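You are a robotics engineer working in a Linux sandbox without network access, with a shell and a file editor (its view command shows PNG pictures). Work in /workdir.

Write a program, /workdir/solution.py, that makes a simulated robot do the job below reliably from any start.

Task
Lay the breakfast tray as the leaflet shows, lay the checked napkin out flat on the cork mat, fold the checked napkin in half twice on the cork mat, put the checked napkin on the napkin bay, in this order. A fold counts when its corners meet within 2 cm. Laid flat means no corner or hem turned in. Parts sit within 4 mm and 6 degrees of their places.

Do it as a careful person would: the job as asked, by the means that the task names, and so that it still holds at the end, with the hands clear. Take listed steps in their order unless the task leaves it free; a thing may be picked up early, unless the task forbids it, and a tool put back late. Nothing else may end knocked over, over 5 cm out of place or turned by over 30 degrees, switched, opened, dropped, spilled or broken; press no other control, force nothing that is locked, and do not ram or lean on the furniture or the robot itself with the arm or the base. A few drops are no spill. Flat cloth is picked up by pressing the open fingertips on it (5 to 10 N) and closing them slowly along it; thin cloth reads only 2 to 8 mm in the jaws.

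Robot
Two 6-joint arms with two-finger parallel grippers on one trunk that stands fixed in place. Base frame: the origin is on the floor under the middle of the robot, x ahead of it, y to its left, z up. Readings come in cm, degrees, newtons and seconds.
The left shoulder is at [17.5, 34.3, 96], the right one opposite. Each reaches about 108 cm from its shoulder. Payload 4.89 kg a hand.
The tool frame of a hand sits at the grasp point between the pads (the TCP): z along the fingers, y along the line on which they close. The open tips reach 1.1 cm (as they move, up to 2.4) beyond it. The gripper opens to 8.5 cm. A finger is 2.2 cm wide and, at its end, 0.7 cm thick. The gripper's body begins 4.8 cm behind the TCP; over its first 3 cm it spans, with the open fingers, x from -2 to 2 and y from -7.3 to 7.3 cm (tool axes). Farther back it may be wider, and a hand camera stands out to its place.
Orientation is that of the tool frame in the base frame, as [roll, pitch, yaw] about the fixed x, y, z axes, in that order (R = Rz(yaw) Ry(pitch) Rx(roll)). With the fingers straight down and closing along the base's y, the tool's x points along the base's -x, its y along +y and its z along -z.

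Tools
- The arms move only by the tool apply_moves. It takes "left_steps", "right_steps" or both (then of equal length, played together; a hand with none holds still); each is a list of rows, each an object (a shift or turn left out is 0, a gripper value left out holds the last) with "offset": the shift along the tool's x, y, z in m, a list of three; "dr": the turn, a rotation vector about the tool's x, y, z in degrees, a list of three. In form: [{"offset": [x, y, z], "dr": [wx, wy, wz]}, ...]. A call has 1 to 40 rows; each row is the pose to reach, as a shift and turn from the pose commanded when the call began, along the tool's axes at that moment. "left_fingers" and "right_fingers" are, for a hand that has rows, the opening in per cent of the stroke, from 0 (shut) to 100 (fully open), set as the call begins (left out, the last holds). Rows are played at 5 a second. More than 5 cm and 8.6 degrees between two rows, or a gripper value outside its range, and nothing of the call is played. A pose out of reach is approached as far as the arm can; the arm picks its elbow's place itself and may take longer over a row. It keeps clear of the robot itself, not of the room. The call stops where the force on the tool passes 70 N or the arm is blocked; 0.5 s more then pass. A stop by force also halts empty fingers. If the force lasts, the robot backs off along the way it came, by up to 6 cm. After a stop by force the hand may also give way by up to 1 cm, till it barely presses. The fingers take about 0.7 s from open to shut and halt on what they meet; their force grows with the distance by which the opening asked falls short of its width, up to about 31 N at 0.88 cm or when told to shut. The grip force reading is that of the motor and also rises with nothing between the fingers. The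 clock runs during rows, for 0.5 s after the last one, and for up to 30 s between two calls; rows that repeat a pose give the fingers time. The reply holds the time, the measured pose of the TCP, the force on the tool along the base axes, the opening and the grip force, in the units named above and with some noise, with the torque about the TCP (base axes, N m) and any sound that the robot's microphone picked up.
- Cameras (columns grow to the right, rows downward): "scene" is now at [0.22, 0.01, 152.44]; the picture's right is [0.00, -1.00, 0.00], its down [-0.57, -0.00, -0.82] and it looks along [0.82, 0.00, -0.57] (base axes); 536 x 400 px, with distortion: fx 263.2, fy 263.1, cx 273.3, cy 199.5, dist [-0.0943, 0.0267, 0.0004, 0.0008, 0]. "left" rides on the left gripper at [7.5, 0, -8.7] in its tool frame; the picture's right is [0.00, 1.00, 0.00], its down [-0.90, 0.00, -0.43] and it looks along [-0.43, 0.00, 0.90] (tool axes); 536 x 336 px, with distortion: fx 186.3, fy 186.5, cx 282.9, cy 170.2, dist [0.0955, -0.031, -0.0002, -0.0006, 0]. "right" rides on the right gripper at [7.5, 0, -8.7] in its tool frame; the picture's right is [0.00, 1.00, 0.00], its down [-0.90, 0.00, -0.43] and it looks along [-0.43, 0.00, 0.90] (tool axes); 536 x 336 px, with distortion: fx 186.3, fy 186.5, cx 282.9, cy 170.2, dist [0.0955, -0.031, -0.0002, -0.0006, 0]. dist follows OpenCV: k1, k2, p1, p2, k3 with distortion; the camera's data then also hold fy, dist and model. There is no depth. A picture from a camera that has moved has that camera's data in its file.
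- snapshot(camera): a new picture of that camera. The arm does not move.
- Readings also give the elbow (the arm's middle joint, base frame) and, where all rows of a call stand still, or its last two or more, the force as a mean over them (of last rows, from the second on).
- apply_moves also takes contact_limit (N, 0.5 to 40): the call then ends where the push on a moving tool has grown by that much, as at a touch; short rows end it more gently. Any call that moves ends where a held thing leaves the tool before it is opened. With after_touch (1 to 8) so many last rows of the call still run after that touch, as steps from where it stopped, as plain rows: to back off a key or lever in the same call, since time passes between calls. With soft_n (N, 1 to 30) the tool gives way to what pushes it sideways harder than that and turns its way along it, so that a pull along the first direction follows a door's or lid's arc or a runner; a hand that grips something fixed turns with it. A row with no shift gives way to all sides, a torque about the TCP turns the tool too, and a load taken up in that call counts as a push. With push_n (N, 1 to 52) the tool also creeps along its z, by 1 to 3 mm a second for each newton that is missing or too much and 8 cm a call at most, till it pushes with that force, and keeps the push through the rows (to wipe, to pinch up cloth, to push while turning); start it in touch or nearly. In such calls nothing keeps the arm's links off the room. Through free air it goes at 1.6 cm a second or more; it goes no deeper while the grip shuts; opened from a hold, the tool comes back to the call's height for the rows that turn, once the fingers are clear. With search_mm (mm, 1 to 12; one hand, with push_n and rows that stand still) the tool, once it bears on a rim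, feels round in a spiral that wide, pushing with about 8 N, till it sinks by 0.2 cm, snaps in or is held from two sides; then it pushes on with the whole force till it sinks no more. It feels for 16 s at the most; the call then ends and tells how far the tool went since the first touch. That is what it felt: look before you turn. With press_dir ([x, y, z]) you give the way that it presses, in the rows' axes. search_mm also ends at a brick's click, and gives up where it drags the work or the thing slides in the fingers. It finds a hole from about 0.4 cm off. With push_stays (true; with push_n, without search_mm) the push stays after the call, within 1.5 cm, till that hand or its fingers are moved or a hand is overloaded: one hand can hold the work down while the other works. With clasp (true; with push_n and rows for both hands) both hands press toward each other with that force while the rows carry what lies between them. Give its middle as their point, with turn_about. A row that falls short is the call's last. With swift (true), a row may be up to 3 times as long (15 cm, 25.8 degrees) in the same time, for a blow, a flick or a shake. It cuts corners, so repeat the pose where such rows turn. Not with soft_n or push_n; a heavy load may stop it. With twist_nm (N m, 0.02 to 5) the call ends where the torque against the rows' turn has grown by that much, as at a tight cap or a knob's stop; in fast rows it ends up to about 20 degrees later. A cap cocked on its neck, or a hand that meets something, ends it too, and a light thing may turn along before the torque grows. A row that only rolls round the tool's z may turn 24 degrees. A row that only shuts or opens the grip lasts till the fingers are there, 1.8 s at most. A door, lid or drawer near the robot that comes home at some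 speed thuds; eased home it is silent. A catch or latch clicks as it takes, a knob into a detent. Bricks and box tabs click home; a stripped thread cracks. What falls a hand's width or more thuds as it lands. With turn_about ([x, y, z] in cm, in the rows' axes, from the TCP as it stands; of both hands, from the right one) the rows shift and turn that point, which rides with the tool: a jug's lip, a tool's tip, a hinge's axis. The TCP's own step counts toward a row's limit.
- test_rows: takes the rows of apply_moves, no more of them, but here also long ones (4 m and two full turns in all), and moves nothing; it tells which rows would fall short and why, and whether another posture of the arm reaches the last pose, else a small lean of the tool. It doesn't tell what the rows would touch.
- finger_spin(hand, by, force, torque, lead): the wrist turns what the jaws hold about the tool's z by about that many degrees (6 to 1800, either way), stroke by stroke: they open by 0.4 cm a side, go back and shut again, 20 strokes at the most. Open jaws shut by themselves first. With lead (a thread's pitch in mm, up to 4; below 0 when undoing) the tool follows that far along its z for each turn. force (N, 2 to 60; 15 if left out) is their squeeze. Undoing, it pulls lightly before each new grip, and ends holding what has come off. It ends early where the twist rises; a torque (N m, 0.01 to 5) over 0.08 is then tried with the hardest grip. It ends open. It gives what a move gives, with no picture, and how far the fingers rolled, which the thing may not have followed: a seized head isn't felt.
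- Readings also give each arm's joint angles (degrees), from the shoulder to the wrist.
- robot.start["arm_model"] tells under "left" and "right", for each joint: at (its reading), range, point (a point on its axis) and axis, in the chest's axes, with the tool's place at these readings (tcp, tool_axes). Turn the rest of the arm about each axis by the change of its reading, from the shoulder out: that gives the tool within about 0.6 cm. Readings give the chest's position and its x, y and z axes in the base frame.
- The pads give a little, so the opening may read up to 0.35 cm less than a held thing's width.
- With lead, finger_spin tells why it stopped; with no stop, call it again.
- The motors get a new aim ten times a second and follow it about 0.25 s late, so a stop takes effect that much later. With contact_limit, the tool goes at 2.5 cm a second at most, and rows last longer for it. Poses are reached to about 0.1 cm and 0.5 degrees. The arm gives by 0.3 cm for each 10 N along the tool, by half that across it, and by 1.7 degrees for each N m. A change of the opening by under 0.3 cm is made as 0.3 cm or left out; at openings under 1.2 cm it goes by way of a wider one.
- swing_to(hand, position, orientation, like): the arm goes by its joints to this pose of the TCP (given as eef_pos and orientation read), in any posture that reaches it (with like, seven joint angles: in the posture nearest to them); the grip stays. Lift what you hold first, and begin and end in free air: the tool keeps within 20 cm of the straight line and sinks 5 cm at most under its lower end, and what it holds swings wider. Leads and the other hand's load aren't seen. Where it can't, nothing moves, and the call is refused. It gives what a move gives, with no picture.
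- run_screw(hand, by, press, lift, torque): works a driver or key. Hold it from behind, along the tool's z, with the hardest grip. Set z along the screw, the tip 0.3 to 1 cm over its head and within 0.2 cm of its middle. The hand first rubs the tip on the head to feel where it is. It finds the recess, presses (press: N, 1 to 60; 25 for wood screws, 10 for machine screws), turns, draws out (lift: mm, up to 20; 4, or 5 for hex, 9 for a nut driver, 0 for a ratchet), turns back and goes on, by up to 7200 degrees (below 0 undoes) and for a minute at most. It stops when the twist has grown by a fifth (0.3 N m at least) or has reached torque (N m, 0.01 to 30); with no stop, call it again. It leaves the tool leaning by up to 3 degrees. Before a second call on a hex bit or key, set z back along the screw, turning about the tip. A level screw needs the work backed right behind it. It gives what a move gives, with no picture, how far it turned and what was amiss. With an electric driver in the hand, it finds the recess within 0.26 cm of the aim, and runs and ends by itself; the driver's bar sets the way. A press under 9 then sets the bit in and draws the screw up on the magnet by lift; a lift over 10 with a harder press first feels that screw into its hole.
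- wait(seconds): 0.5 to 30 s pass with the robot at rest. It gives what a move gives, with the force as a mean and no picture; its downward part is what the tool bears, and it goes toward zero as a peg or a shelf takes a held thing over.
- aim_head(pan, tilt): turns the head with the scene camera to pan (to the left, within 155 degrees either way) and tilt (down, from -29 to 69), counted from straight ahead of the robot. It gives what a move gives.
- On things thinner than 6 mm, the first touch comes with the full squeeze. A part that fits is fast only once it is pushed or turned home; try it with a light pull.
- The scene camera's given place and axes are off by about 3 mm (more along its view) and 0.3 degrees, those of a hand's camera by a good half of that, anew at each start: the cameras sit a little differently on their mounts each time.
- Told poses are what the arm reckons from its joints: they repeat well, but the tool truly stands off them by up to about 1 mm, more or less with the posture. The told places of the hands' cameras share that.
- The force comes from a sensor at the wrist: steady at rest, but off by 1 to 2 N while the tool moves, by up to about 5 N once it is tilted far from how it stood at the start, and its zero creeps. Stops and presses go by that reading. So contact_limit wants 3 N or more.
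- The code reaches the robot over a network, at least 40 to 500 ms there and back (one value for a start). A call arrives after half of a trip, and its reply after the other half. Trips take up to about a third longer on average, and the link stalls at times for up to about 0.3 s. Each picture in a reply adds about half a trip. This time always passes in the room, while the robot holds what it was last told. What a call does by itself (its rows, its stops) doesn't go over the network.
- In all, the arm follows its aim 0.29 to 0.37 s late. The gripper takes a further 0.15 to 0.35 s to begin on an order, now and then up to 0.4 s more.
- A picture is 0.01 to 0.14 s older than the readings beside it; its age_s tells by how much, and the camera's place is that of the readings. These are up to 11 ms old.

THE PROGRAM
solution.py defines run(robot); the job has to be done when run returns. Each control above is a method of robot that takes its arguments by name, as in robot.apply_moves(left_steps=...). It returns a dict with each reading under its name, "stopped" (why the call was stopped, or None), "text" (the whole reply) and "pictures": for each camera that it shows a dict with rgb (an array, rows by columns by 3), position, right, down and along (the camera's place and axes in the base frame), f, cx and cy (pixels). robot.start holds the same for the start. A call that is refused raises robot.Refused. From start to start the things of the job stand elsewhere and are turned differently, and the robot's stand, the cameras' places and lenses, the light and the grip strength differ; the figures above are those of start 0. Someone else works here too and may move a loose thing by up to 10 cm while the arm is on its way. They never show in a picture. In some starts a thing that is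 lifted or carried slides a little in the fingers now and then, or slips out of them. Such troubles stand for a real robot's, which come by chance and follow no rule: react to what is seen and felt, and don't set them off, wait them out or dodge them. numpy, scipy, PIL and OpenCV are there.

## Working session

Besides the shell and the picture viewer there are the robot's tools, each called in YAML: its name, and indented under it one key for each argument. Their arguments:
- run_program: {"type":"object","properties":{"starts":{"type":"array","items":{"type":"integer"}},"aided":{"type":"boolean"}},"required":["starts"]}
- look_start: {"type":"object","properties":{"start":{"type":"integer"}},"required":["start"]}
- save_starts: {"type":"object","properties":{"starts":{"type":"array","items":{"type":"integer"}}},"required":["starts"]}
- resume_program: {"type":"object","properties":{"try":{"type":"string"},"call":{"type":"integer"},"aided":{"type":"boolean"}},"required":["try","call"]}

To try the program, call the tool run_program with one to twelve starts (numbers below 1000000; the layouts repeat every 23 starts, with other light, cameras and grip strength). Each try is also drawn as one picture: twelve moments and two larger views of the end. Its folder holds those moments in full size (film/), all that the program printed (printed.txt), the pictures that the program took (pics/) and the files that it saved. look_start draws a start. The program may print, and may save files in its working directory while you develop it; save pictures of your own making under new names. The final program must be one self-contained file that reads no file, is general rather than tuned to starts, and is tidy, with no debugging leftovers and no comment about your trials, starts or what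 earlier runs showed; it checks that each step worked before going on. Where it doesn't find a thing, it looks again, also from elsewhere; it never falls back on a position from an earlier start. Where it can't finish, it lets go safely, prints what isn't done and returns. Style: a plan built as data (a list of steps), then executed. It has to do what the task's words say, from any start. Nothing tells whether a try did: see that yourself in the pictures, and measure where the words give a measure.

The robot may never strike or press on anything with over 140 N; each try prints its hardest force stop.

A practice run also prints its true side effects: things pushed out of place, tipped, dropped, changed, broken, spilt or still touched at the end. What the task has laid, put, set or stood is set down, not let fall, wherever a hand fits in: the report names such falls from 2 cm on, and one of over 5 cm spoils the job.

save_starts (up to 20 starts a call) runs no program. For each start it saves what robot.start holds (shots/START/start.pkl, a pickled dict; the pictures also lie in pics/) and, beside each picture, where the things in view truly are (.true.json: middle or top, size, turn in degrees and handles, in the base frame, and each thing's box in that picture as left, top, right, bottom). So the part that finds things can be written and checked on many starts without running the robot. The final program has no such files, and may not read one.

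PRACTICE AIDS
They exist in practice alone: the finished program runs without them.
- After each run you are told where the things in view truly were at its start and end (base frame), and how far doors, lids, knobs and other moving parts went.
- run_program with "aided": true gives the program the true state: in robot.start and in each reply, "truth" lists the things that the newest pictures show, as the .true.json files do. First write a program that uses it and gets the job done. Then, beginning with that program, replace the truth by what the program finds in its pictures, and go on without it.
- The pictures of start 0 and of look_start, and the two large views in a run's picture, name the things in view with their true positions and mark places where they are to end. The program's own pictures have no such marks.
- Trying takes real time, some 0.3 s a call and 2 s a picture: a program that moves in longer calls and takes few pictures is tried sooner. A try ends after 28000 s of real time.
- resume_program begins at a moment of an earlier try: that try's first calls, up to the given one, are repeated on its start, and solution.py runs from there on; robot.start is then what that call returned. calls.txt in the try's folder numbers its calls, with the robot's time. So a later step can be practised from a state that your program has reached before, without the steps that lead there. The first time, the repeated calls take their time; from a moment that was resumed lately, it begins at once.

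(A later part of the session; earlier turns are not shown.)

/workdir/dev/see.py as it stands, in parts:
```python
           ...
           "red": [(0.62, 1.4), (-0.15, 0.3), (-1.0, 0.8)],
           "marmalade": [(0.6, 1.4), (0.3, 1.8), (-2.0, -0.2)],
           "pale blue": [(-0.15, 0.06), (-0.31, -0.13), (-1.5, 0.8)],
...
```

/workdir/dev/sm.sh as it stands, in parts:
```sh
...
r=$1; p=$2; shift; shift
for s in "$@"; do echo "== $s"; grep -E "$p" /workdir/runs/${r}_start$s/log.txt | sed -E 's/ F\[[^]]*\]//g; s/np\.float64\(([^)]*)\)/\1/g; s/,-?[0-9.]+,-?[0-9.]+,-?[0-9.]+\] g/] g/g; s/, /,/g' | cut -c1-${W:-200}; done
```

```bash
cd /workdir/dev; f(){ grep -E "$2" ../runs/048_start$1/log.txt | sed -E 's/ \[\[.*//; s/ F\[[^]]*\]//; s/, /,/g; s/marmalade //; s/juice //; s/boiled //; s/ shaker//; s/,0.0,0.0\]/]/; s/^\[[0-9.]+ /[/' | cut -c1-150; }; for s in 0 26 29 100 101 102 104 105 106 107; do echo == $s $(grep touched ../runs/048_start$s/log.txt | sed -E 's/.*touched ([-0-9.]+).*/\1/' | tr '\n' ' '); f $s 'searched|TROUBLE|stance|SHORT|FINAL boiled'; done
```

```text
== 0 0.01 0.01 0.03 0.02 0.00 0.01
[c95] FINAL egg [90.7,32.6,79.9] 1
[c101]   stance salt 0.59 [99.56,22.33,74.76] 0.59 [99.56,22.31,74.76,-0.3,-0.03] [99.6,22.3,77.8] 0
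[c107]   stance glass 0.49 [99.07,32.33,74.58] 0.49 [99.07,32.38,74.58,0.52,-0.03] [99.2,32.3,78.4] 0
[c113]   stance egg 0.61 [90.59,32.55,77.2] 0.62 [90.18,33.35,81.5,138.63,72.78] [90.7,32.6,79.9] 1
[c119]   stance pot lid 0.6 [91.04,22.54,78.24] 0.6 [91.04,22.54,78.24,0.04,-0.09] [91.1,22.5,79.8] 0
== 26 0.00 0.03 0.00 0.01 0.01 -0.19
[c95] FINAL egg [90.7,22.4,79.7] 1
[c101]   stance salt 0.35 [99.53,12.26,74.95] 0.35 [99.53,12.24,74.95,-0.41,0.01] [99.5,12.3,77.8] 0
[c107]   stance glass 0.52 [99.03,22.25,74.61] 0.52 [99.09,22.31,74.6,0.66,-0.44] [99.2,22.3,78.4] 0
[c113]   stance egg 0.59 [90.69,22.38,76.72] 0.62 [89.83,22.78,76.46,7.63,18.14] [90.7,22.4,79.7] 1
[c119]   stance pot lid 0.58 [91.07,12.42,78.33] 0.58 [91.07,12.41,78.32,-0.4,-0.01] [91.0,12.4,79.8] 0
== 29 0.03 -0.00 -0.01 -0.04 0.02 0.00
[c95] FINAL egg [95.6,27.5,79.9] 1
[c98]    SHORT {'left': ([103.0,26.2,87.8,-79.0,9.2,-47.1],[102.6,24.7,88.2,-66.8,11.9,-39.7])} ['left hand out of reach,approached as far as the arm 
    self.travel(view_pose("left",np.r_[target[:2],WELL_TOP],distance,yaw))
== 100 0.01 -0.02 -0.01 0.00 0.04
[c88] TROUBLE test drop
[c100]   stance egg 0.52 [77.64,35.32,75.23] 0.56 [76.63,35.3,79.03,-0.81,153.55] [77.7,35.3,78.0] 1
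[c100] TROUBLE the egg is out of reach
[c111]   stance egg 0.52 [77.66,35.31,75.25] 0.56 [76.65,35.67,78.95,52.14,143.02] [77.7,35.3,78.0] 1
[c111] TROUBLE the egg is out of reach
[c128]   stance egg 0.52 [77.67,35.31,75.28] 0.56 [76.62,35.37,79.02,10.13,152.24] [77.7,35.3,78.0] 1
[c128] TROUBLE the egg is out of reach
[c131] FINAL egg [77.7,35.3,78.0] 1
== 101 0.21 0.01 0.02 -0.14 0.03 0.04
[c58] TROUBLE the fingers met something on the way to the egg cup
[c78]   stance egg cup 0.67 [74.86,55.32,74.26] 0.67 [74.97,55.06,74.31,-4.26,-1.81] [74.9,55.4,76.3] 0
[c112] TROUBLE test drop
[c124]   stance egg 0.53 [84.13,40.59,74.59] 0.64 [85.29,38.87,74.97,-52.49,-35.44] [83.9,41.0,76.0] 105
[c139] FINAL egg [91.2,32.5,79.7] 52
== 102 0.27 -0.08 0.02 0.02 0.03 -0.02
[c23] TROUBLE test drop
[c47]   stance salt 0.57 [96.18,33.79,75.45] 0.58 [96.16,33.77,75.42,-0.55,0.57] [96.2,33.9,78.4] 0
[c57] searched 0.26: l [99.2,22.3,80.8,-12.8,15.8,-3.9] g2.55/32.1
[c66]   stance salt 0.58 [99.77,22.19,74.76] 0.58 [99.76,22.18,74.76,-0.1,0.23] [99.7,22.2,77.8] 0
[c73] TROUBLE stopped in row 9 (left hand): the held thing left the tool; the commanded pose is now the measured one
[c93]   stance glass 0.51 [98.9,43.45,74.29] 0.52 [98.96,43.17,74.5,-2.8,-0.64] [98.9,43.5,78.2] 0
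[c160] FINAL egg [90.8,32.6,79.9] 2
== 104 0.04 0.75 -0.00 -0.72 0.01 0.05 -0.01 0.04 0.15
[c36]   stance glass 0.54 [95.57,41.63,74.54] 0.54 [95.51,41.56,74.53,-0.7,0.73] [95.6,41.7,78.2] 0
[c46] searched 0.12: l [99.8,26.9,81.7,-8.3,12.1,-1.6] g5.54/36.3
[c55]   stance glass 0.56 [99.86,26.89,74.6] 0.56 [99.83,26.9,74.6,0.05,0.49] [100.0,26.9,78.4] 0
[c55] TROUBLE the glass does not sit in its place
[c78]   stance glass 0.54 [99.91,26.88,74.58] 0.54 [99.92,26.88,74.58,-0.06,-0.09] [100.0,26.9,78.4] 0
[c99] TROUBLE test drop
[c119]   stance pot 0.57 [89.0,39.48,74.44] 0.6 [89.55,39.52,74.65,0.68,-8.02] [89.0,39.0,77.1] 16
[c137]   stance pot 0.68 [91.5,17.29,74.59] 0.68 [91.52,17.3,74.58,0.17,-0.38] [91.5,17.4,76.8] 0
[c182]   stance egg 0.5 [91.34,27.27,77.15] 0.52 [90.47,26.64,81.48,-88.08,123.19] [91.3,27.4,79.9] 0
[c182] TROUBLE the egg does not sit in its place
[c201]   stance egg 0.5 [91.34,27.28,77.16] 0.51 [90.62,26.73,81.61,-95.22,123.06] [91.3,27.4,79.9] 0
[c220]   stance egg 0.49 [91.34,27.25,77.16] 0.52 [90.33,27.22,81.56,-5.5,152.92] [91.4,27.3,79.9] 0
[c220] TROUBLE the egg does not sit in its place
[c239]   stance egg 0.5 [91.34,27.26,77.21] 0.51 [90.48,26.81,81.64,-72.07,136.18] [91.4,27.3,79.9] 0
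[c254] FINAL egg [91.4,27.3,79.9] 0
== 105 0.02 0.00 0.02 0.02 1.06 0.01
[c75] TROUBLE test drop
[c87]   stance pot lid 0.5 [82.7,40.42,74.62] 0.53 [82.58,40.51,75.28,3.84,19.29] [82.8,40.3,76.3] 9
[c105]   stance pot lid 0.61 [90.94,27.65,78.2] 0.61 [90.94,27.65,78.2,-0.09,-0.28] [91.0,27.6,79.8] 0
[c120] FINAL egg [90.6,37.5,79.9] 1
== 106 0.00 -0.02 0.04 -0.06 0.04 -0.05
[c62] TROUBLE test drop
[c82]   stance egg cup 0.66 [88.71,46.04,74.34] 0.66 [88.57,46.07,74.37,0.47,2.31] [88.7,46.0,76.3] 0
[c123] FINAL egg [90.6,32.6,79.9] 1
== 107 -0.02 -0.00 0.00 -0.01 0.02 0.01
[c88] TROUBLE test drop
[c100]   stance egg 0.58 [87.63,36.6,73.98] 0.58 [87.42,37.19,78.27,153.82,54.17] [87.7,36.6,76.8] 2
[c115] FINAL egg [95.7,27.5,79.9] 2
```

```bash
cd /workdir/dev; ls -la *.py | awk '{print $5,$9}' | tr '\n' ' '; echo; cat mk.sh; cat base.py
```

```text
12454 base.py 12770 base_old.py 17499 cloth.py 11067 cloth_old.py 16223 cloth_old2.py 17499 cloth_old3.py 816 e1.py 1873 e10.py 2265 e11.py 1631 e12.py 1253 e13.py 663 e14.py 675 e15.py 461 e16.py 1742 e17.py 2582 e18.py 1669 e19.py 1423 e2.py 3288 e20.py 2653 e21.py 2800 e22.py 778 e23.py 804 e24.py 1951 e25.py 601 e26.py 213 e27.py 1558 e28.py 1559 e29.py 1606 e3.py 196 e30.py 752 e31.py 376 e32.py 2569 e33.py 1322 e4.py 1421 e40.py 223 e5.py 1288 e6.py 2623 e7.py 1683 e8.py 1997 e9.py 1759 ex.py 9822 fold.py 6165 fold_old.py 4898 fold_old2.py 6295 fold_old3.py 8046 fold_old4.py 9818 fold_old5.py 9822 fold_old6.py 784 kin.py 665 pk.py 1027 rel.py 630 rel2.py 10839 see.py 7354 see_old.py 910 setup.py 998 sheet.py 828 t1.py 1064 t10.py 1482 t11.py 3038 t12.py 3179 t12b.py 1737 t13.py 749 t14.py 855 t15.py 1398 t16.py 545 t2.py 1287 t3.py 1472 t4.py 1275 t5.py 186 t6.py 1741 t7.py 546 t8.py 587 t9.py 1697 table.py 787 table_old.py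 14560 tray.py 9976 tray_old.py 3180 ut.py 656 viewrun.py 10914 vis.py 1029 zoom.py 
#!/bin/bash
cd /workdir/dev
cat "$@" > /workdir/solution.py
python3 -m py_compile /workdir/solution.py
from dataclasses import dataclass
from functools import cached_property
from itertools import product

import numpy as np
import cv2
from scipy import ndimage, optimize
from scipy.spatial.transform import Rotation as Rot

# Lengths are in cm, angles in degrees, places in the base frame.
HANDS = ("left", "right")
SIDE = {"left": 1.0, "right": -1.0}
UP = np.array([0.0, 0.0, 1.0])
ARM_BASE, ARM_OFFSET, WRIST_LINK, HAND_LINK, ARM_REACH = np.array([6.0, 42.0, 96.0]), 13.4, 10.0, 24.2, 80.3
UPPER_ARM, FOREARM = 42.5, 39.2
STROKE, CAMERA = 8.5, np.array([7.5, 0.0, -8.7])
FINGERS_DOWN = np.diag([-1.0, 1.0, -1.0])


class Trouble(Exception):
    """A step did not work."""


# ---------------------------------------------------------------- geometry

def unit(deg):
    return np.stack([np.cos(np.radians(deg)), np.sin(np.radians(deg))], -1)


def heading(v):
    return float(np.degrees(np.arctan2(v[1], v[0])))


def wrap(angle, about=0.0, period=360.0):
    return (angle - about + period / 2) % period - period / 2 + about


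def length(v):
    return np.linalg.norm(v, axis=-1)


def ramp(v, lo, hi):
    return np.clip((v - lo) / (hi - lo), 0, 1)


def circle(radius, z=0.0, count=48):
    return np.c_[radius * unit(np.arange(count) * 360 / count), np.full(count, z)]


def grid(half, step):
    """Level offsets that fill a rectangle."""
    x, y = (np.arange(-h, h + 1e-6, step) for h in np.broadcast_to(half, 2))
    return np.stack(np.meshgrid(x, y, [0.0], indexing="ij"), -1)[:, :, 0]


def pose(place, yaw=0.0, lean=(0.0, 0.0)):
    """A pose is [x, y, z, yaw, lean x, lean y]: fingers down, turned by yaw, then tipped toward lean."""
    return np.r_[place, yaw, lean].astype(float)


def axes(q):
    return (Rot.from_rotvec([q[5], -q[4], 0], degrees=True) * Rot.from_euler("z", q[3], degrees=True)).as_matrix() @ FINGERS_DOWN


def posed(place, r, near_yaw):
    """The pose whose tool has the axes r."""
    lean = np.degrees(np.arccos(np.clip(-r[2, 2], -1, 1))) * unit(heading(r[:, 2]))
    turn = axes(pose(np.zeros(3), 0, lean)).T @ r
    return pose(place, wrap(-heading(turn[:, 0]), near_yaw), lean)


def moved(q, by):
    return q + np.r_[by, np.zeros(6 - len(by))]


def radial(hand, p):
    """Heading from an arm's base to a point."""
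    return heading([p[0] - ARM_BASE[0], p[1] - SIDE[hand] * ARM_BASE[1]])


def reaches(hand, q, limit=ARM_REACH):
    z = axes(q)[:, 2]
    wrist = q[:3] - HAND_LINK * z - ARM_BASE * [1, SIDE[hand], 1]
    pan = heading(wrist) + SIDE[hand] * np.degrees(np.arcsin(min(1.0, ARM_OFFSET / length(wrist[:2]))))
    across = np.r_[unit(pan + 90), 0]
    link = np.cross(z, across)
    wrist = wrist - WRIST_LINK * link / length(link)
    wrist, link = (np.array([v[:2] @ unit(pan), v[2]]) for v in (wrist, link))
    stretch = length(wrist)
    bend = np.degrees(np.arccos(min(1.0, (FOREARM ** 2 + stretch ** 2 - UPPER_ARM ** 2) / (2 * FOREARM * stretch))))
    return stretch < limit and abs(q[3] - pan) < 165 and bend - heading(wrist) + heading(link) < 180


def leaning(hand, place, yaw, level_tips=False, most=70):
    """The most upright pose that the arm reaches there, or None; level_tips keeps both tips at one height."""
    way = radial(hand, place)
    if level_tips:
        way = wrap(yaw, way, 180)
    poses = (pose(place, yaw, tilt * unit(way)) for tilt in np.arange(0, most + 1, 2.0))
    return next((q for q in poses if reaches(hand, q)), None)


def tip_reach(gap):
    """How far the fingertips stand out beyond the TCP."""
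    return 2.4 - 1.3 * (gap / STROKE) ** 2.5


def hand_points(q, gap):
    """Points on the faces of the fingers, the gripper's body and its camera that can meet something below."""
    g, tip = gap / 2, tip_reach(gap)
    finger = [(1.1, g, tip), (1.1, g + 0.8, tip), (1.1, g + 1.4, tip - 1.8), (1.3, g + 1.7, tip - 3.2),
              (1.9, g + 2.8, tip - 4.2), (2.0, 4.8 + 0.6 * g, -4.8), (3.6, 2.0, -5.2)]
    points = [(sx * x, sy * y, z) for x, y, z in finger for sx in (-1, 0, 1) for sy in (-1, 1)]
    points += [(x, y, z) for x, z in ((5.5, -7.3), (8.0, -7.3), (10.0, -8.5), (10.0, -12.0)) for y in (-2.6, 0, 2.6)]
    return q[:3] + np.array(points) @ axes(q).T


# ---------------------------------------------------------------- cameras

class Picture:
    def __init__(self, data, hands=()):
        self.rgb = np.ascontiguousarray(data["rgb"], np.uint8)
        self.pos = np.array(data["position"], float)
        u, _, vt = np.linalg.svd(np.array([data["right"], data["down"], data["along"]], float))
        self.R = u @ vt
        self.K = np.array([[data["f"], 0, data["cx"]], [0, data.get("fy", data["f"]), data["cy"]], [0, 0, 1.0]])
        self.dist = np.array(data.get("dist", np.zeros(5)), float)
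        self.free = np.zeros(self.rgb.shape[:2], np.uint8)
        self.free[2:-2, 2:-2] = 1
        for q, gap in hands:
            self.blank_hand(q[:3], axes(q), gap)

    def project(self, points):
        c = (np.asarray(points, float) - self.pos) @ self.R.T
        x, y = (c[..., k] / np.maximum(c[..., 2], 1e-3) for k in (0, 1))
        r2 = x * x + y * y
        k1, k2, p1, p2, k3 = self.dist
        gain = 1 + r2 * (k1 + r2 * (k2 + r2 * k3))
        u = x * gain + 2 * p1 * x * y + p2 * (r2 + 2 * x * x)
        v = y * gain + p1 * (r2 + 2 * y * y) + 2 * p2 * x * y
        pixels = np.stack([u * self.K[0, 0] + self.K[0, 2], v * self.K[1, 1] + self.K[1, 2]], -1)
        pixels[r2 > 3.0] = -1e3
        return pixels

    def sample(self, layer, pixels, nearest=False):
        """A layer's values at pixels of any shape; 0 outside the picture."""
        flat = pixels.reshape(-1, 2).astype(np.float32)
        flat = np.pad(flat, ((0, -len(flat) % 1000), (0, 0))).reshape(-1, 1000, 2)
        values = cv2.remap(layer, flat, None, cv2.INTER_NEAREST if nearest else cv2.INTER_LINEAR)
        return values.reshape(-1, *layer.shape[2:])[:pixels[..., 0].size].reshape(*pixels.shape[:-1], *layer.shape[2:])

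    def shows(self, pixels):
        return self.sample(self.free, pixels, True) > 0

    @cached_property
    def log(self):
        return cv2.GaussianBlur(np.log(self.rgb.astype(np.float32) + 8), (0, 0), 0.6)

    @cached_property
    def tint(self):
        """Redness, yellowness and brightness, each counted from those of the green table top."""
        tint = np.dstack([self.log[..., 0] - self.log[..., 1], self.log[..., 1] - self.log[..., 2], self.log.mean(-1)])
        table = (tint[..., 0] < -0.03) & (tint[..., 1] > 0.06) & (tint[..., 2] > 3.9) & (self.free > 0)
        return tint - (np.median(tint[table], 0) if table.sum() > 300 else np.float32([-0.15, 0.22, 4.7]))

    def blank_hand(self, p, r, gap):
        """Marks the pixels that a gripper covers."""
        def block(*levels):
            return np.array([[s * x, y, z] for x, y0, y1, z in levels for s in (-1, 1) for y in (y0, y1)])
        g, tip = gap / 2, tip_reach(gap) + 0.2
        finger = [block((1.3, g - 0.2, g + 1.0, tip), (1.4, g - 0.2, g + 2.0, tip - 4.0)),
                  block((2.1, g + 0.2, g + 3.2, tip - 3.6), (2.1, 0.6, 5.0 + 0.6 * g, -6.5), (2.1, 0.6, 5.5, -9.0))]
        blocks = finger + [f * [1, -1, 1] for f in finger] + [block((3.6, -4.5, 4.5, -5.2), (4.0, -4.5, 4.5, -9.0))]
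        if length(self.pos - p - r @ CAMERA) > 1.5:
            blocks.append(block((7.5, -5, 5, -7.0), (7.5, -5, 5, -30.0)) + [2.5, 0, 0])
        mix = np.linspace(0, 1, 7)[:, None, None, None]
        for b in blocks:
            pixels = self.project(p + (b[:, None] * mix + b[None] * (1 - mix)).reshape(-1, 3) @ r.T)
            pixels = pixels[pixels[:, 0] > -999]
            if len(pixels) > 2:
                cv2.fillConvexPoly(self.free, cv2.convexHull(pixels.astype(np.int32)), 0)


# ---------------------------------------------------------------- motion

class Body:
    """The robot, moved by poses in the base frame."""

    def __init__(self, robot):
        self.robot, self.last = robot, dict(robot.start)
        self.yaw = {hand: 0.0 for hand in HANDS}
        self.mount_error = {hand: np.zeros(6) for hand in HANDS}

    def call(self, control, **args):
        try:
            self.last.update(getattr(self.robot, control)(**args))
        except self.robot.Refused as refusal:
            raise Trouble(f"{control} was refused: {refusal}") from None

    def at(self, hand):
        r = Rot.from_euler("xyz", self.last[hand + "_orientation"], degrees=True).as_matrix()
        q = posed(self.last[hand + "_eef_pos"], r, self.yaw[hand])
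        self.yaw[hand] = q[3]
        return q

    def gap(self, hand):
        return self.last[hand + "_finger_gap"]

    def force(self, hand):
        return np.array(self.last[hand + "_ft_force"], float)

    def snap(self, camera):
        self.call("snapshot", camera=camera)
        pic = Picture(self.last["pictures"][camera], [(self.at(h), self.gap(h)) for h in HANDS])
        if camera in HANDS:
            shift, turn = self.mount_error[camera].reshape(2, 3) @ axes(self.at(camera)).T
            pic.pos, pic.R = pic.pos + shift, Rot.from_rotvec(turn).apply(pic.R)
        return pic

    def play(self, rows, gaps=None, **options):
        """Plays up to 40 poses for each hand in rows."""
        for hand, poses in rows.items():
            q0 = self.at(hand)
            r0 = axes(q0)
            options[hand + "_steps"] = [
                {"offset": (r0.T @ (q[:3] - q0[:3]) / 100).tolist(),
                 "dr": Rot.from_matrix(r0.T @ axes(q)).as_rotvec(degrees=True).tolist()} for q in poses]
            if gaps and hand in gaps:
                options[hand + "_fingers"] = float(np.clip(100 * gaps[hand] / STROKE, 0, 100))
            self.yaw[hand] = (q0[3] + poses[-1][3]) / 2
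        self.call("apply_moves", **options)
        return self.last["stopped"]

    def go(self, ways, gaps=None, step=4.5, rest=0, **options):
        """Moves hands together through their lists of poses; returns why the move was stopped, or None."""
        ways = {h: np.atleast_2d(w) for h, w in ways.items()}
        rows = {h: [self.at(h)] for h in ways}
        for leg in range(max(len(w) for w in ways.values())):
            ends = {h: (rows[h][-1], w[min(leg, len(w) - 1)]) for h, w in ways.items()}
            n = int(np.ceil(max(max(length(b[:3] - a[:3]) / step, length(b[3:] - a[3:]) / 7.5, 1e-3)
                                for a, b in ends.values())))
            for h, (a, b) in ends.items():
                rows[h] += [a + (b - a) * k / n for k in range(1, n + 1)]
        rows = {h: r[1:] + r[-1:] * rest for h, r in rows.items()}
        for first in range(0, len(next(iter(rows.values()))), 38):
            part = {h: r[first:first + 38] for h, r in rows.items()}
            if self.play(part, gaps if first == 0 else None, **options):
                return self.last["stopped"]
            if "push_n" not in options and any(length(self.at(h)[:3] - r[-1][:3]) > 0.9 for h, r in part.items()):
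                return "the arm fell short"
        return None

    def move(self, ways, gaps=None, **options):
        """Like go, for moves that nothing should stop."""
        stop = self.go(ways, gaps, **options)
        if stop:
            raise Trouble(stop)

    def stay(self, hands, gap=None, rows=2, **options):
        gaps = None if gap is None else {h: gap for h in hands}
        return self.play({h: [self.at(h)] * rows for h in hands}, gaps, **options)

    def raise_to(self, hands, z):
        low = {h: moved(self.at(h), (z - self.at(h)[2]) * UP) for h in hands if self.at(h)[2] < z - 0.5}
        return self.go({h: within_reach(h, q) for h, q in low.items()}) if low else None


def within_reach(hand, q):
    """The pose, leaned further if the arm needs that."""
    way = unit(radial(hand, q))
    for extra in np.arange(0, 60, 2.0):
        if reaches(hand, q + np.r_[0, 0, 0, 0, extra * way]):
            return q + np.r_[0, 0, 0, 0, extra * way]
    raise Trouble(f"the {hand} arm does not reach {q[:3].round()}")


def view_pose(hand, target, distance, yaw=None, least=-10):
    """A pose from which the hand's camera sees the target clear of the fingers, from as steeply as it can."""
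    yaw = 0.7 * radial(hand, target) if yaw is None else yaw
    for tilt in np.arange(least, 50, 2.0):
        q = pose(target, yaw, tilt * unit(yaw))
        q[:3] -= distance * axes(pose(target, yaw, (tilt + 9.5) * unit(yaw)))[:, 2] + axes(q) @ CAMERA
        if reaches(hand, q):
            break
    return q
```

```bash
cd /workdir/dev; cat vis.py; cat ex.py
```

```text
# ---------------------------------------------------------------- seeing the napkin

TABLE_Z, MAT_HALF, NAPKIN, CHECK = 74.0, 21.5, 31.2, 1.95


class TopView:
    """A picture redrawn as a map of a level plane: rows along x, columns along y."""

    def __init__(self, pic, centre, half, z=TABLE_Z, res=0.1):
        self.pic, self.res, self.origin = pic, res, np.asarray(centre, float)[:2] - half
        steps = np.arange(0, 2 * half, res)
        self.xy = self.origin + np.stack(np.meshgrid(steps, steps, indexing="ij"), -1)
        px = pic.project(np.dstack([self.xy, np.full(self.xy.shape[:2], z)])).astype(np.float32)
        self.rgb = cv2.remap(pic.rgb, px[..., 0], px[..., 1], cv2.INTER_LINEAR)
        self.seen = cv2.remap(pic.free, px[..., 0], px[..., 1], cv2.INTER_NEAREST) > 0
        log = np.log(cv2.GaussianBlur(self.rgb.astype(np.float32), (0, 0), 0.1 / res) + 5)
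        self.red, self.yellow, self.light = log[..., 0] - log[..., 1], log[..., 1] - log[..., 2], log.mean(-1)

    def at(self, layer, xy):
        ij = (np.asarray(xy) - self.origin) / self.res
        return ndimage.map_coordinates(layer, [ij[..., 0], ij[..., 1]], order=1, mode="nearest", output=float)

    def square(self, centre, half):
        return (np.abs(self.xy - np.asarray(centre)[:2]) < half).all(-1)

    def outline(self, mask):
        found = cv2.findContours(mask.astype(np.uint8), cv2.RETR_EXTERNAL, cv2.CHAIN_APPROX_NONE)[0]
        return self.origin + max(found, key=cv2.contourArea)[:, 0, ::-1] * self.res


class Corner:
    def __init__(self, tip, edges, kind, score, clean):
        self.tip, self.edges, self.kind, self.score, self.clean = tip, edges, kind, score, clean
        inward = (edges / np.linalg.norm(edges, axis=1, keepdims=True)).sum(0)
        self.inward = inward / np.linalg.norm(inward)


class ClothView(TopView):
    """The napkin on the cork mat: its outline, its checks and its free corners."""

    def __init__(self, pic, mat, centre=None, half=30.0, res=0.1, height=0.1):
        super().__init__(pic, mat if centre is None else centre, half, TABLE_Z + height, res)
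        on_mat = self.square(mat, MAT_HALF - 0.5)
        self.cloth = np.zeros_like(on_mat)
        self.area = 0.0
        whole = TopView(pic, mat, MAT_HALF - 0.5, res=0.2)
        if whole.seen.sum() < 200:
            return
        cork = whole.seen & (whole.yellow > np.percentile(whole.yellow[whole.seen], 94) - 0.17)
        self.red -= np.median(whole.red[cork])
        self.yellow -= np.median(whole.yellow[cork])
        self.light -= np.median(whole.light[cork])
        self.cover = np.where(on_mat, ramp(self.yellow, -0.08, -0.26),
                              ramp(self.yellow, -0.22, -0.31) * ramp(self.red, -0.42, -0.33))
        self.cover = np.maximum(self.cover, ramp(self.red, 0.25, 0.4) * (self.yellow < -0.05)) * self.seen
        solid = ndimage.binary_opening(self.cover > 0.5, iterations=int(round(0.2 / res)))
        labels, n = ndimage.label(solid)
        reds = ndimage.sum((self.red > 0.35) & self.square(mat, MAT_HALF + 1), labels, np.arange(1, n + 1)) * res ** 2
        if n and reds.max() > 1.0:
            near = ndimage.binary_dilation(labels == 1 + np.argmax(reds), iterations=int(round(0.3 / res)))
            self.cloth = ndimage.binary_fill_holes(near & (self.cover > 0.5))
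            self.area = self.cloth.sum() * res ** 2
            self.middle = self.xy[self.cloth].mean(0)
        inside = np.where(ndimage.binary_erosion(self.cloth), 1.0, self.cover * ndimage.binary_dilation(self.cloth))
        white, red = ramp(self.red, -0.07, -0.19), ramp(self.red, 0.15, 0.35)
        self.tones = [white * inside, (1 - white - red) * inside, red * inside]
        self.bare = np.where(self.seen, 1 - inside, 0.4)

    def wave(self, headings, about=None, within=None):
        """The stripes that run across each heading: their strength and their phase at the point about."""
        use = self.cloth & self.seen
        if within:
            use &= length(self.xy - about) < within
        skip = max(1, int(0.3 / self.res))
        use, xy, red = (a[::skip, ::skip] for a in (use, self.xy, self.red))
        if use.sum() < 20:
            return np.zeros(np.shape(headings), complex)
        along = (xy[use] - (self.middle if about is None else about)) @ unit(headings).T
        return (red[use] - red[use].mean()) @ np.exp(-1j * np.pi * along / CHECK) / use.sum()

    def sharpest(self, way, about, within):
        """The heading near way across which the stripes run."""
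        ways = way + np.arange(-5, 5.01, 0.25)
        return ways[np.argmax(abs(self.wave(ways, about, within)))]

    def grain(self, about=None, within=None):
        """The heading of the checks' lines that is nearest to straight ahead."""
        best = 0.0
        for steps in (np.arange(-45, 45, 1.5), np.arange(-1.5, 1.5, 0.1)):
            strength = sum(abs(self.wave(best + steps + k, about, within)) for k in (0, 90))
            best += steps[np.argmax(strength)]
        return best

    def on_line(self, point, way, within=5.0):
        """The point, shifted along the heading way onto the nearest line between two rows of checks."""
        phase = np.degrees(np.angle(self.wave(np.array(way), point, within)))
        return point - wrap(phase + 90, 0, 180) / 180 * CHECK * unit(way)

    def peaks(self, span=1.5, widest=128.0):
        """Sharp points of the outline, each with the headings of its two sides."""
        if not self.area:
            return []
        line = ndimage.gaussian_filter1d(self.outline(self.cloth), 0.1 / self.res, axis=0, mode="wrap")
        k = int(span / self.res / 1.15)
        back, ahead = np.roll(line, k, 0) - line, np.roll(line, -k, 0) - line
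        cos = (back * ahead).sum(1) / (np.linalg.norm(back, axis=1) * np.linalg.norm(ahead, axis=1) + 1e-9)
        cos[self.at(self.cloth.astype(float), line + (back + ahead) / 3) < 0.5] = -1
        best = (cos == ndimage.maximum_filter1d(cos, k + 1, mode="wrap")) & (cos > np.cos(np.radians(widest)))
        return [(line[i], heading(back[i]), heading(ahead[i])) for i in np.flatnonzero(best)]

    def corners(self):
        """Fits the pattern of a corner (two by two checks with bare ground around) to every peak."""
        ticks = (np.arange(2)[:, None] + [0.15, 0.5, 0.85]).ravel()
        inner = np.stack(np.meshgrid(ticks, ticks), -1).reshape(-1, 2)
        rim = np.array([[s, t] for s in np.r_[-0.2, ticks] for t in (-0.14, -0.35)])
        outer = np.vstack([rim, rim[:, ::-1]])
        w_in, w_out = np.exp(-0.45 * inner.sum(1)), np.exp(-0.7 * outer.max(1))
        odd = inner.astype(int)
        patterns = [(odd[:, 0] ^ i) + (odd[:, 1] ^ j) for i in (0, 1) for j in (0, 1)]

        def rate(q):
            edges = CHECK * q[:, 4:6, None] * unit(q[:, 2:4])
            at_in, at_out = (q[:, None, :2] + pts @ edges for pts in (inner, outer))
            tones = np.stack([self.at(t, at_in) for t in self.tones])
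            match = np.stack([tones[p, :, np.arange(len(p))].T @ w_in for p in patterns]) / w_in.sum()
            bare = self.at(self.bare, at_out) @ w_out / w_out.sum()
            skew = np.abs(np.cos(np.radians(q[:, 2] - q[:, 3])))
            strain = ((q[:, 4:6] - 1) ** 2).sum(1) + 0.6 * skew ** 2
            return match.max(0) * bare - 0.45 * strain, match.argmax(0), bare, edges

        rng = np.random.default_rng(0)
        found = []
        for tip, one, two in self.peaks():
            q = np.r_[tip, one, two, 1, 1]
            for spread in (1, 1, 0.7, 0.5, 0.3, 0.2):
                tries = np.vstack([q, q + rng.normal(size=(90, 6)) * spread * [0.12, 0.12, 6, 6, 0.08, 0.08]])
                score, kind, bare, edges = rate(tries)
                i = np.argmax(score)
                q = tries[i]
            found.append(Corner(q[:2], edges[i], (0, 1, 1, 2)[kind[i]], score[i], bare[i]))
        found.sort(key=lambda c: -c.score)
        return [c for i, c in enumerate(found) if all(np.linalg.norm(c.tip - d.tip) > 1.5 for d in found[:i])]

    def quad(self):
        """The outline as four straight hems."""
        line = self.outline(self.cloth)
        normals = unit(self.grain() + np.array([0, 90, 180, 270]))
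        slopes = np.arange(-0.1, 0.101, 0.01)
        hems, dents = [], []
        for k in range(4):
            out, run = (line - self.middle) @ normals[k], (line - self.middle) @ normals[(k + 1) % 4]
            side = (out > 0.5 * out.max()) & (run > run.min() + 3.5) & (run < run.max() - 3.5)
            level = out[side] - slopes[:, None] * run[side]
            offsets = np.percentile(level, [50, 70, 85], axis=1)
            miss = level - offsets[..., None]
            cost = (np.minimum(np.abs(miss), 0.5) + np.maximum(miss - 0.5, 0)).mean(-1) + 0.3 * np.abs(slopes)
            i, j = np.unravel_index(np.argmin(cost), cost.shape)
            hems.append(np.r_[normals[k] - slopes[j] * normals[(k + 1) % 4], offsets[i, j]])
            dents.append(-np.percentile(miss[i, j], 3))
        pairs = [np.array([hems[k], hems[(k + 1) % 4]]) for k in range(4)]
        return Quad(self.middle + [np.linalg.solve(p[:, :2], p[:, 2]) for p in pairs], line, max(dents))

    def flaws(self, tip, inward):
        """Where the cloth stays short of its hems near a corner: (depth, place on the hem, way inward), the tip first."""
        line = self.outline(self.cloth)
        about = tip + 8 * inward
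        ways = [self.sharpest(heading(inward) + turn, about, 8) for turn in (-45, 45)]
        hems, flaws = [], []
        for way, across in (ways, ways[::-1]):
            depth, run = (line - tip) @ unit(way), (line - tip) @ unit(across)
            side = (depth < 4) & (run > 3.5) & (run < 13) & (self.at(ndimage.minimum_filter(self.seen, 7), line) > 0.5)
            if side.sum() < 30:
                return None
            spot = tip + 7 * unit(across) + (np.percentile(depth[side], 15) + CHECK - 0.3) * unit(way)
            edge = self.on_line(spot, way, 5) - CHECK * unit(way)
            hems.append(edge @ unit(way))
            dents = (line[side] - edge) @ unit(way)
            flaws.append((dents.max(), line[side][np.argmax(dents)] - dents.max() * unit(way), unit(way)))
        tip = np.linalg.solve(unit(np.array(ways)), hems)
        return [(((line - tip) @ inward).min(), tip, inward)] + flaws


class Quad:
    """Where the hems meet (far left, near left, near right, far right), and how far the cloth stays short of that."""

    def __init__(self, tips, outline, dent):
        self.tips, self.dent, self.middle = tips, dent, tips.mean(0)
        self.sides = length(tips - np.roll(tips, 1, 0))
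        runs = [np.roll(tips, k, 0) - tips for k in (1, -1)]
        inward = sum(r / length(r)[:, None] for r in runs)
        self.inward = inward / length(inward)[:, None]
        self.short = np.array([((outline - t) @ i).min() for t, i in zip(tips, self.inward)])

import time, json, builtins, traceback
_LOG=open('log.txt','w')
_B=[None]
def log(*a):
    a=[np.round(x,2).tolist() if isinstance(x,(np.ndarray,float,np.floating)) else x for x in a]
    builtins.print(f"[{_B[0].last.get('t')} c{_B[0].n}]" if _B[0] else '',*a,file=_LOG,flush=True)
TRUTHS=[]
_init=Body.__init__
def init_log(self,robot):
    _init(self,robot); _B[0]=self; self.n=0; self.T={t['name']:t for t in robot.start.get('truth') or []}
Body.__init__=init_log
_call=Body.call
def call_log(self,c,**a):
    self.n+=1
    _call(self,c,**a)
    self.T.update({t['name']:t for t in self.last.get('truth') or []})
    if c!='snapshot' and self.last['stopped']: log('   stop:',self.last['stopped'][:110])
Body.call=call_log
_snap=Body.snap
def snap_log(self,cam):
    p=_snap(self,cam)
    TRUTHS.append(dict(cam=cam,n=self.n,t=self.last.get('t'),truth=self.last.get('truth'),gap={h:self.gap(h) for h in HANDS},q={h:self.at(h).tolist() for h in HANDS}))
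    json.dump(TRUTHS,open('truths.json','w'))
    return p
Body.snap=snap_log
_go=Body.go
def go_log(self,ways,*a,**k):
    r=_go(self,ways,*a,**k)
    if r=='the arm fell short': log('   SHORT',{h:(np.atleast_2d(w)[-1].round(1).tolist(),self.at(h).round(1).tolist()) for h,w in ways.items()},[l for l in self.last['text'].split('\n') if ':' not in l[:26]][:2])
    return r
Body.go=go_log
def rep(tag,hs=HANDS):
    b=_B[0]; n=b.T.get('checked napkin')
    s=' | '.join(f"{h[0]} {b.at(h).round(1).tolist()} F{b.last[h+'_ft_force']} g{b.gap(h)}/{b.last[h+'_grip_force']}".replace(', ',',') for h in hs)
    log(f"{tag}: {s}", str(n['own_corners']).replace(' ','')+f" {n['lies_open']}" if n else '')
def shots(tag,hs=HANDS):
    b=_B[0]
    for h in hs: b.snap(h); TRUTHS[-1]['tag']=tag
    rep(tag,hs)
```

```bash
cd /workdir/dev; cat see.py
```

```text
# ---------------------------------------------------------------- seeing the trays and the crockery

TRAY_SIZE, TRAY_FLOOR, TRAY_RIM, WELL_TOP = (38.0, 21.0), 74.6, 75.8, 75.0
MAT_SIZE = (2 * MAT_HALF, 2 * MAT_HALF)
CROCKERY_FLOOR, BAY = 74.4, np.array([-8.4, 0.0])

# The wells of the breakfast tray: place from the tray's middle, and radius.
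WELLS = {"far left": (14.25, 4.77, 2.52), "far right": (14.62, -5.25, 1.63),
         "near left": (5.63, 4.98, 2.05), "near right": (6.05, -5.02, 2.55)}

# Ranges of redness, yellowness and brightness (see Picture.tint).
COLOURS = {"green": [(-0.55, -0.1), (-0.15, 0.6), (-1.2, 0.0)],
           "white": [(0.10, 0.27), (-0.28, -0.05), (-0.3, 1.5)],
           "red": [(0.62, 1.4), (-0.15, 0.3), (-1.0, 0.8)],
           "marmalade": [(0.6, 1.4), (0.3, 1.8), (-2.0, -0.2)],
           "pale blue": [(-0.15, 0.06), (-0.31, -0.13), (-1.5, 0.8)],
           "shell": [(0.39, 0.56), (0.07, 0.27), (-0.5, 0.6)]}


@dataclass(eq=False)
class Part:
    """A round thing. Rings are (height over its foot, radius)."""
    name: str
    outline: list           # rings that span its silhouette
    rims: list              # rings that show as edges from above
    patches: list           # rings with their colour
    grip: tuple             # where it is held: height, width, and depth between the fingers
    contrast: float = 0.4   # of its edges in a picture
    rest: float = 0.0       # height of its foot over the serving tray's floor
    seat: float = 0.0       # height of the foot of what sits in it

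    @cached_property
    def cloud(self):
        return np.vstack([circle(r, z) for z, r in self.outline])

    @cached_property
    def middle(self):
        return self.cloud[:, 2].max() / 2 * UP


EGG_RINGS = [(2.08 - (2.05 if a < 90 else 3.47) * unit(a)[0], 2.16 * unit(a)[1]) for a in range(18, 181, 9)]
GLASS = Part("juice glass", [(0, 2.25), (7.37, 2.72)], [(7.37, 2.72)],
             [(1.8, 1.2, "green"), (4.5, 1.2, "green")], (7.0, 5.5, 2.0), contrast=0.2)
SALT = Part("salt shaker", [(0, 1.54), (5.76, 1.18), (6.4, 0.6)], [],
            [(1, 0.9, "white"), (2.5, 0.9, "white")], (4.4, 2.6, 0.8))
POT = Part("marmalade pot", [(0, 2.38), (4.15, 2.41), (4.3, 2.2)], [(4.2, 1.97)],
           [(4.3, 2.18, "red"), (3.8, 0.9, "marmalade")], (3.3, 4.8, 1.2), seat=3.78)
CUP = Part("egg cup", [(0, 1.83), (3.77, 2.36)], [(3.77, 2.36), (3.8, 1.92)],
           [(3.8, 2.15, "pale blue"), (3.5, 1.1, "pale blue")], (3.7, 4.6, 1.5), seat=2.5)
LID = Part("marmalade pot lid", [(0, 1.8), (0.62, 2.48), (0.8, 2.48), (2.9, 0.55)], [(2.9, 0.5)],
           [(0.9, 1.9, "red"), (1.2, 1.0, "red"), (2.4, 0.3, "red")], (2.3, 1.6, 0.6))
EGG = Part("boiled egg", EGG_RINGS, [], [(2.3, 1.5, "shell"), (3.8, 0.7, "shell")], (2.2, 4.25, 0.5), rest=0.3)
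PARTS = (SALT, GLASS, CUP, POT, EGG, LID)


def standing(spot, z):
    """A stance is [x, y, z of the foot, tilt about x, tilt about y]; this is an upright one."""
    return np.r_[spot[:2], z, 0, 0]


def tilts(stances):
    """The rotation matrices of stances."""
    flat = stances.reshape(-1, 5)
    return Rot.from_rotvec(np.c_[flat[:, 3:], 0 * flat[:, 0]], degrees=True).as_matrix().reshape(*stances.shape[:-1], 3, 3)


def placed(stances, points):
    """Where a part's own points are in these stances."""
    return stances[..., None, :3] + points @ np.swapaxes(tilts(stances), -1, -2)


def shifts(half, step):
    """Level changes of a stance that fill a rectangle."""
    return np.pad(grid(half, step), ((0, 0), (0, 0), (0, 2)))


def find_board(pic, size, around, within, step, yaws=(0.0,)):
    """The middle and the turn of a wooden or cork rectangle on the green table, or None."""
    half, found = np.array(size) / 2, []

    def total(layer, grown):
        box = 2 * np.round((half + grown) / step).astype(int) + 1
        return ndimage.uniform_filter(layer, box, mode="constant") * box.prod()

    def band(layer, inner, outer):
        return (total(layer, outer) - total(layer, inner)) / (total(np.ones_like(layer), outer) - total(np.ones_like(layer), inner)).max()

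    for yaw in yaws:
        places = np.r_[around[:2], TABLE_Z + 0.3] + grid(half + within + 3, step) @ Rot.from_euler("z", -yaw, degrees=True).as_matrix()
        pixels = pic.project(places)
        red, yellow, _ = np.moveaxis(pic.sample(pic.tint, pixels), -1, 0)
        warm = ramp(red, 0.15, 0.28) * ramp(yellow, -0.5, -0.3) * pic.shows(pixels)
        green = ramp(np.hypot(red, yellow), 0.22, 0.12) * pic.shows(pixels)
        score = band(warm - green, -2, 0) + band(green - warm, 0, 2) + band(warm - green, -half.min(), 0)
        found.append((score.max(), places[np.unravel_index(np.argmax(score), score.shape)][:2], yaw))
    score, middle, yaw = max(found, key=lambda f: f[0])
    return np.r_[middle, yaw] if score > 1.5 else None


def find_well(pic, near, radius):
    """The middle of an empty well's rim, or None."""
    rays = circle(1.0)
    middle = np.r_[near[:2], WELL_TOP]
    for slack in (1.0, 0.6):
        points = middle + rays[:, None] * (radius + np.arange(slack, -slack, -0.03))[:, None]
        pixels = pic.project(points)
        slope = length(ndimage.gaussian_filter1d(pic.sample(pic.log, pixels), 1.5, axis=1, order=1))
        edges = (slope == ndimage.maximum_filter1d(slope, 5, axis=1)) & (slope > 0.45 * slope.max(1, keepdims=True))
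        edges[:, :2] = False
        rim = points[np.arange(len(rays)), edges.argmax(1), :2][pic.shows(pixels).all(1) & edges.any(1)]
        if len(rim) < 36:
            return None
        fit = optimize.least_squares(lambda c: length(rim - c[:2]) - c[2], np.r_[middle[:2], radius], loss="cauchy", f_scale=0.06)
        middle[:2] = fit.x[:2]
    return middle if np.median(np.abs(fit.fun)) < 0.08 and abs(fit.x[2] - radius) < 0.2 else None


def colour_match(pic, part, stances):
    """How well the picture has the part's colours in each of these stances (0 to 1)."""
    pixels = pic.project(placed(stances, np.vstack([circle(radius, z, 10) for z, radius, _ in part.patches])))
    low, high = np.repeat([COLOURS[colour] for *_, colour in part.patches], 10, 0).transpose(2, 0, 1)
    tint = pic.sample(pic.tint, pixels)
    match = ramp(np.maximum(low - tint, tint - high).max(-1), 0.06, 0.0) * pic.shows(pixels)
    return match.reshape(*match.shape[:-1], -1, 10).mean(-1).prod(-1) ** (1 / len(part.patches))


def contour(pic, part, stance):
    """The part's own points that show as edges, and the edges' normals in the picture."""
    def pixels(points):
        return pic.project(placed(stance, points))

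    hull = part.cloud[cv2.convexHull(pixels(part.cloud).astype(np.float32), returnPoints=False).ravel()]
    points, normals = [], []
    for loop in [hull] + [circle(r, z) for z, r in part.rims]:
        loop = np.vstack([loop, loop[:1]])
        run = np.r_[0, np.cumsum(length(np.diff(pixels(loop), axis=0)))]
        count = 48 if np.ptp(loop[:, 0]) > 2 else 12
        loop = np.stack([np.interp(np.linspace(0, run[-1], count, endpoint=False), run, c) for c in loop.T], -1)
        along = pixels(np.roll(loop, 1, 0)) - pixels(np.roll(loop, -1, 0))
        points.append(loop)
        normals.append(along[:, ::-1] * [1, -1] / (length(along)[:, None] + 1e-9))
    return np.vstack(points), np.vstack(normals)


def match(pic, part, near, stances, blur=0.0):
    """How well the part's edges and colours show in each of the stances, which are like the one called near (0 to 1)."""
    points, normals = contour(pic, part, near)
    pixels = pic.project(placed(stances, points))
    normals *= max(1.0, blur * pic.K[0, 0] / length(near[:3] - pic.pos))
    step = length(pic.sample(pic.log, pixels + normals) - pic.sample(pic.log, pixels - normals))
    shown = pic.shows(pixels)
    edges = (step / (step + part.contrast) * shown).sum(-1) / np.maximum(shown.sum(-1), 0.8 * len(points))
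    return edges * colour_match(pic, part, stances) ** 0.5


def find_part(pic, part, around, within):
    """The best stance that differs from around by a level shift: (score, stance)."""
    stances, found = around + shifts(within, 0.4), [(0.0, around)]
    colour = colour_match(pic, part, stances)
    labels, count = ndimage.label(ndimage.binary_dilation(colour > max(0.3, 0.6 * colour.max())))
    for label in 1 + np.argsort(-ndimage.maximum(colour, labels, np.arange(1, count + 1)))[:6] if count else ():
        blob = stances[labels == label]
        coarse = match(pic, part, blob.mean(0), blob, 0.25)
        for stance in blob[np.argsort(-coarse)[:3]]:
            for half, step in ((0.56, 0.08), (0.1, 0.02)):
                tries = stance + shifts(half, step).reshape(-1, 5)
                score = match(pic, part, stance, tries)
                stance = tries[np.argmax(score)]
            found.append((score.max(), stance))
    return max(found, key=lambda f: f[0])


def likely_stances(part, spot, toppled):
    """How the part may stand, or lie on its side, about a spot."""
    stances = [standing(spot, CROCKERY_FLOOR + part.rest)]
    for way in np.arange(0, 360, 30)[:12 * toppled]:
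        stances.append(np.r_[spot[:2] - part.middle[2] * unit(way), CROCKERY_FLOOR + part.cloud[:, 0].max(), 90 * unit(way + 90)])
    return stances


def fit_stance(pics, part, stance, tilt):
    """Varies place, height and (by about that much) tilt till the part fits all the pictures best: (score, stance)."""
    rng, spread = np.random.default_rng(0), np.diag([0.5, 0.5, 0.5, tilt, tilt]) ** 2
    for blur in (0.25, 0.2, 0.2, 0.15, 0.15, 0.1, 0.1, 0, 0, 0, 0, 0):
        changes = np.vstack([np.zeros(5), rng.multivariate_normal(np.zeros(5), spread, 400)])
        tries = stance + changes
        tries[:, :3] += (tilts(stance) - tilts(tries)) @ part.middle
        score = np.mean([match(pic, part, stance, tries, blur) for pic in pics], 0)
        best = np.argsort(-score)[:25]
        stance, spread = tries[best[:8]].mean(0), 0.15 * spread + changes[best].T @ changes[best] / len(best)
    return score.max(), stance


def find_stance(pics, part, spot):
    """The part's stance near a spot, from pictures taken from several sides: (score, stance)."""
    guesses = [find_part(pic, part, likely_stances(part, spot, False)[0], 4)[1] for pic in pics]
    upright = max((fit_stance(pics, part, guess, 0) for guess in guesses), key=lambda f: f[0])
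    lying = sorted((find_part(pics[0], part, s, 4) for s in likely_stances(part, spot, True)[1:]), key=lambda f: -f[0])
    guesses += [upright[1]] + [stance for _, stance in lying[:3]]
    tilted = max((fit_stance(pics, part, guess, 9) for guess in guesses), key=lambda f: f[0])
    log("  stance", part.name, upright[0], upright[1], tilted[0], tilted[1], _B[0].T.get(part.name, {}).get("centre"), _B[0].T.get(part.name, {}).get("tilt"))
    return tilted if tilted[0] > upright[0] + 0.025 else upright
```

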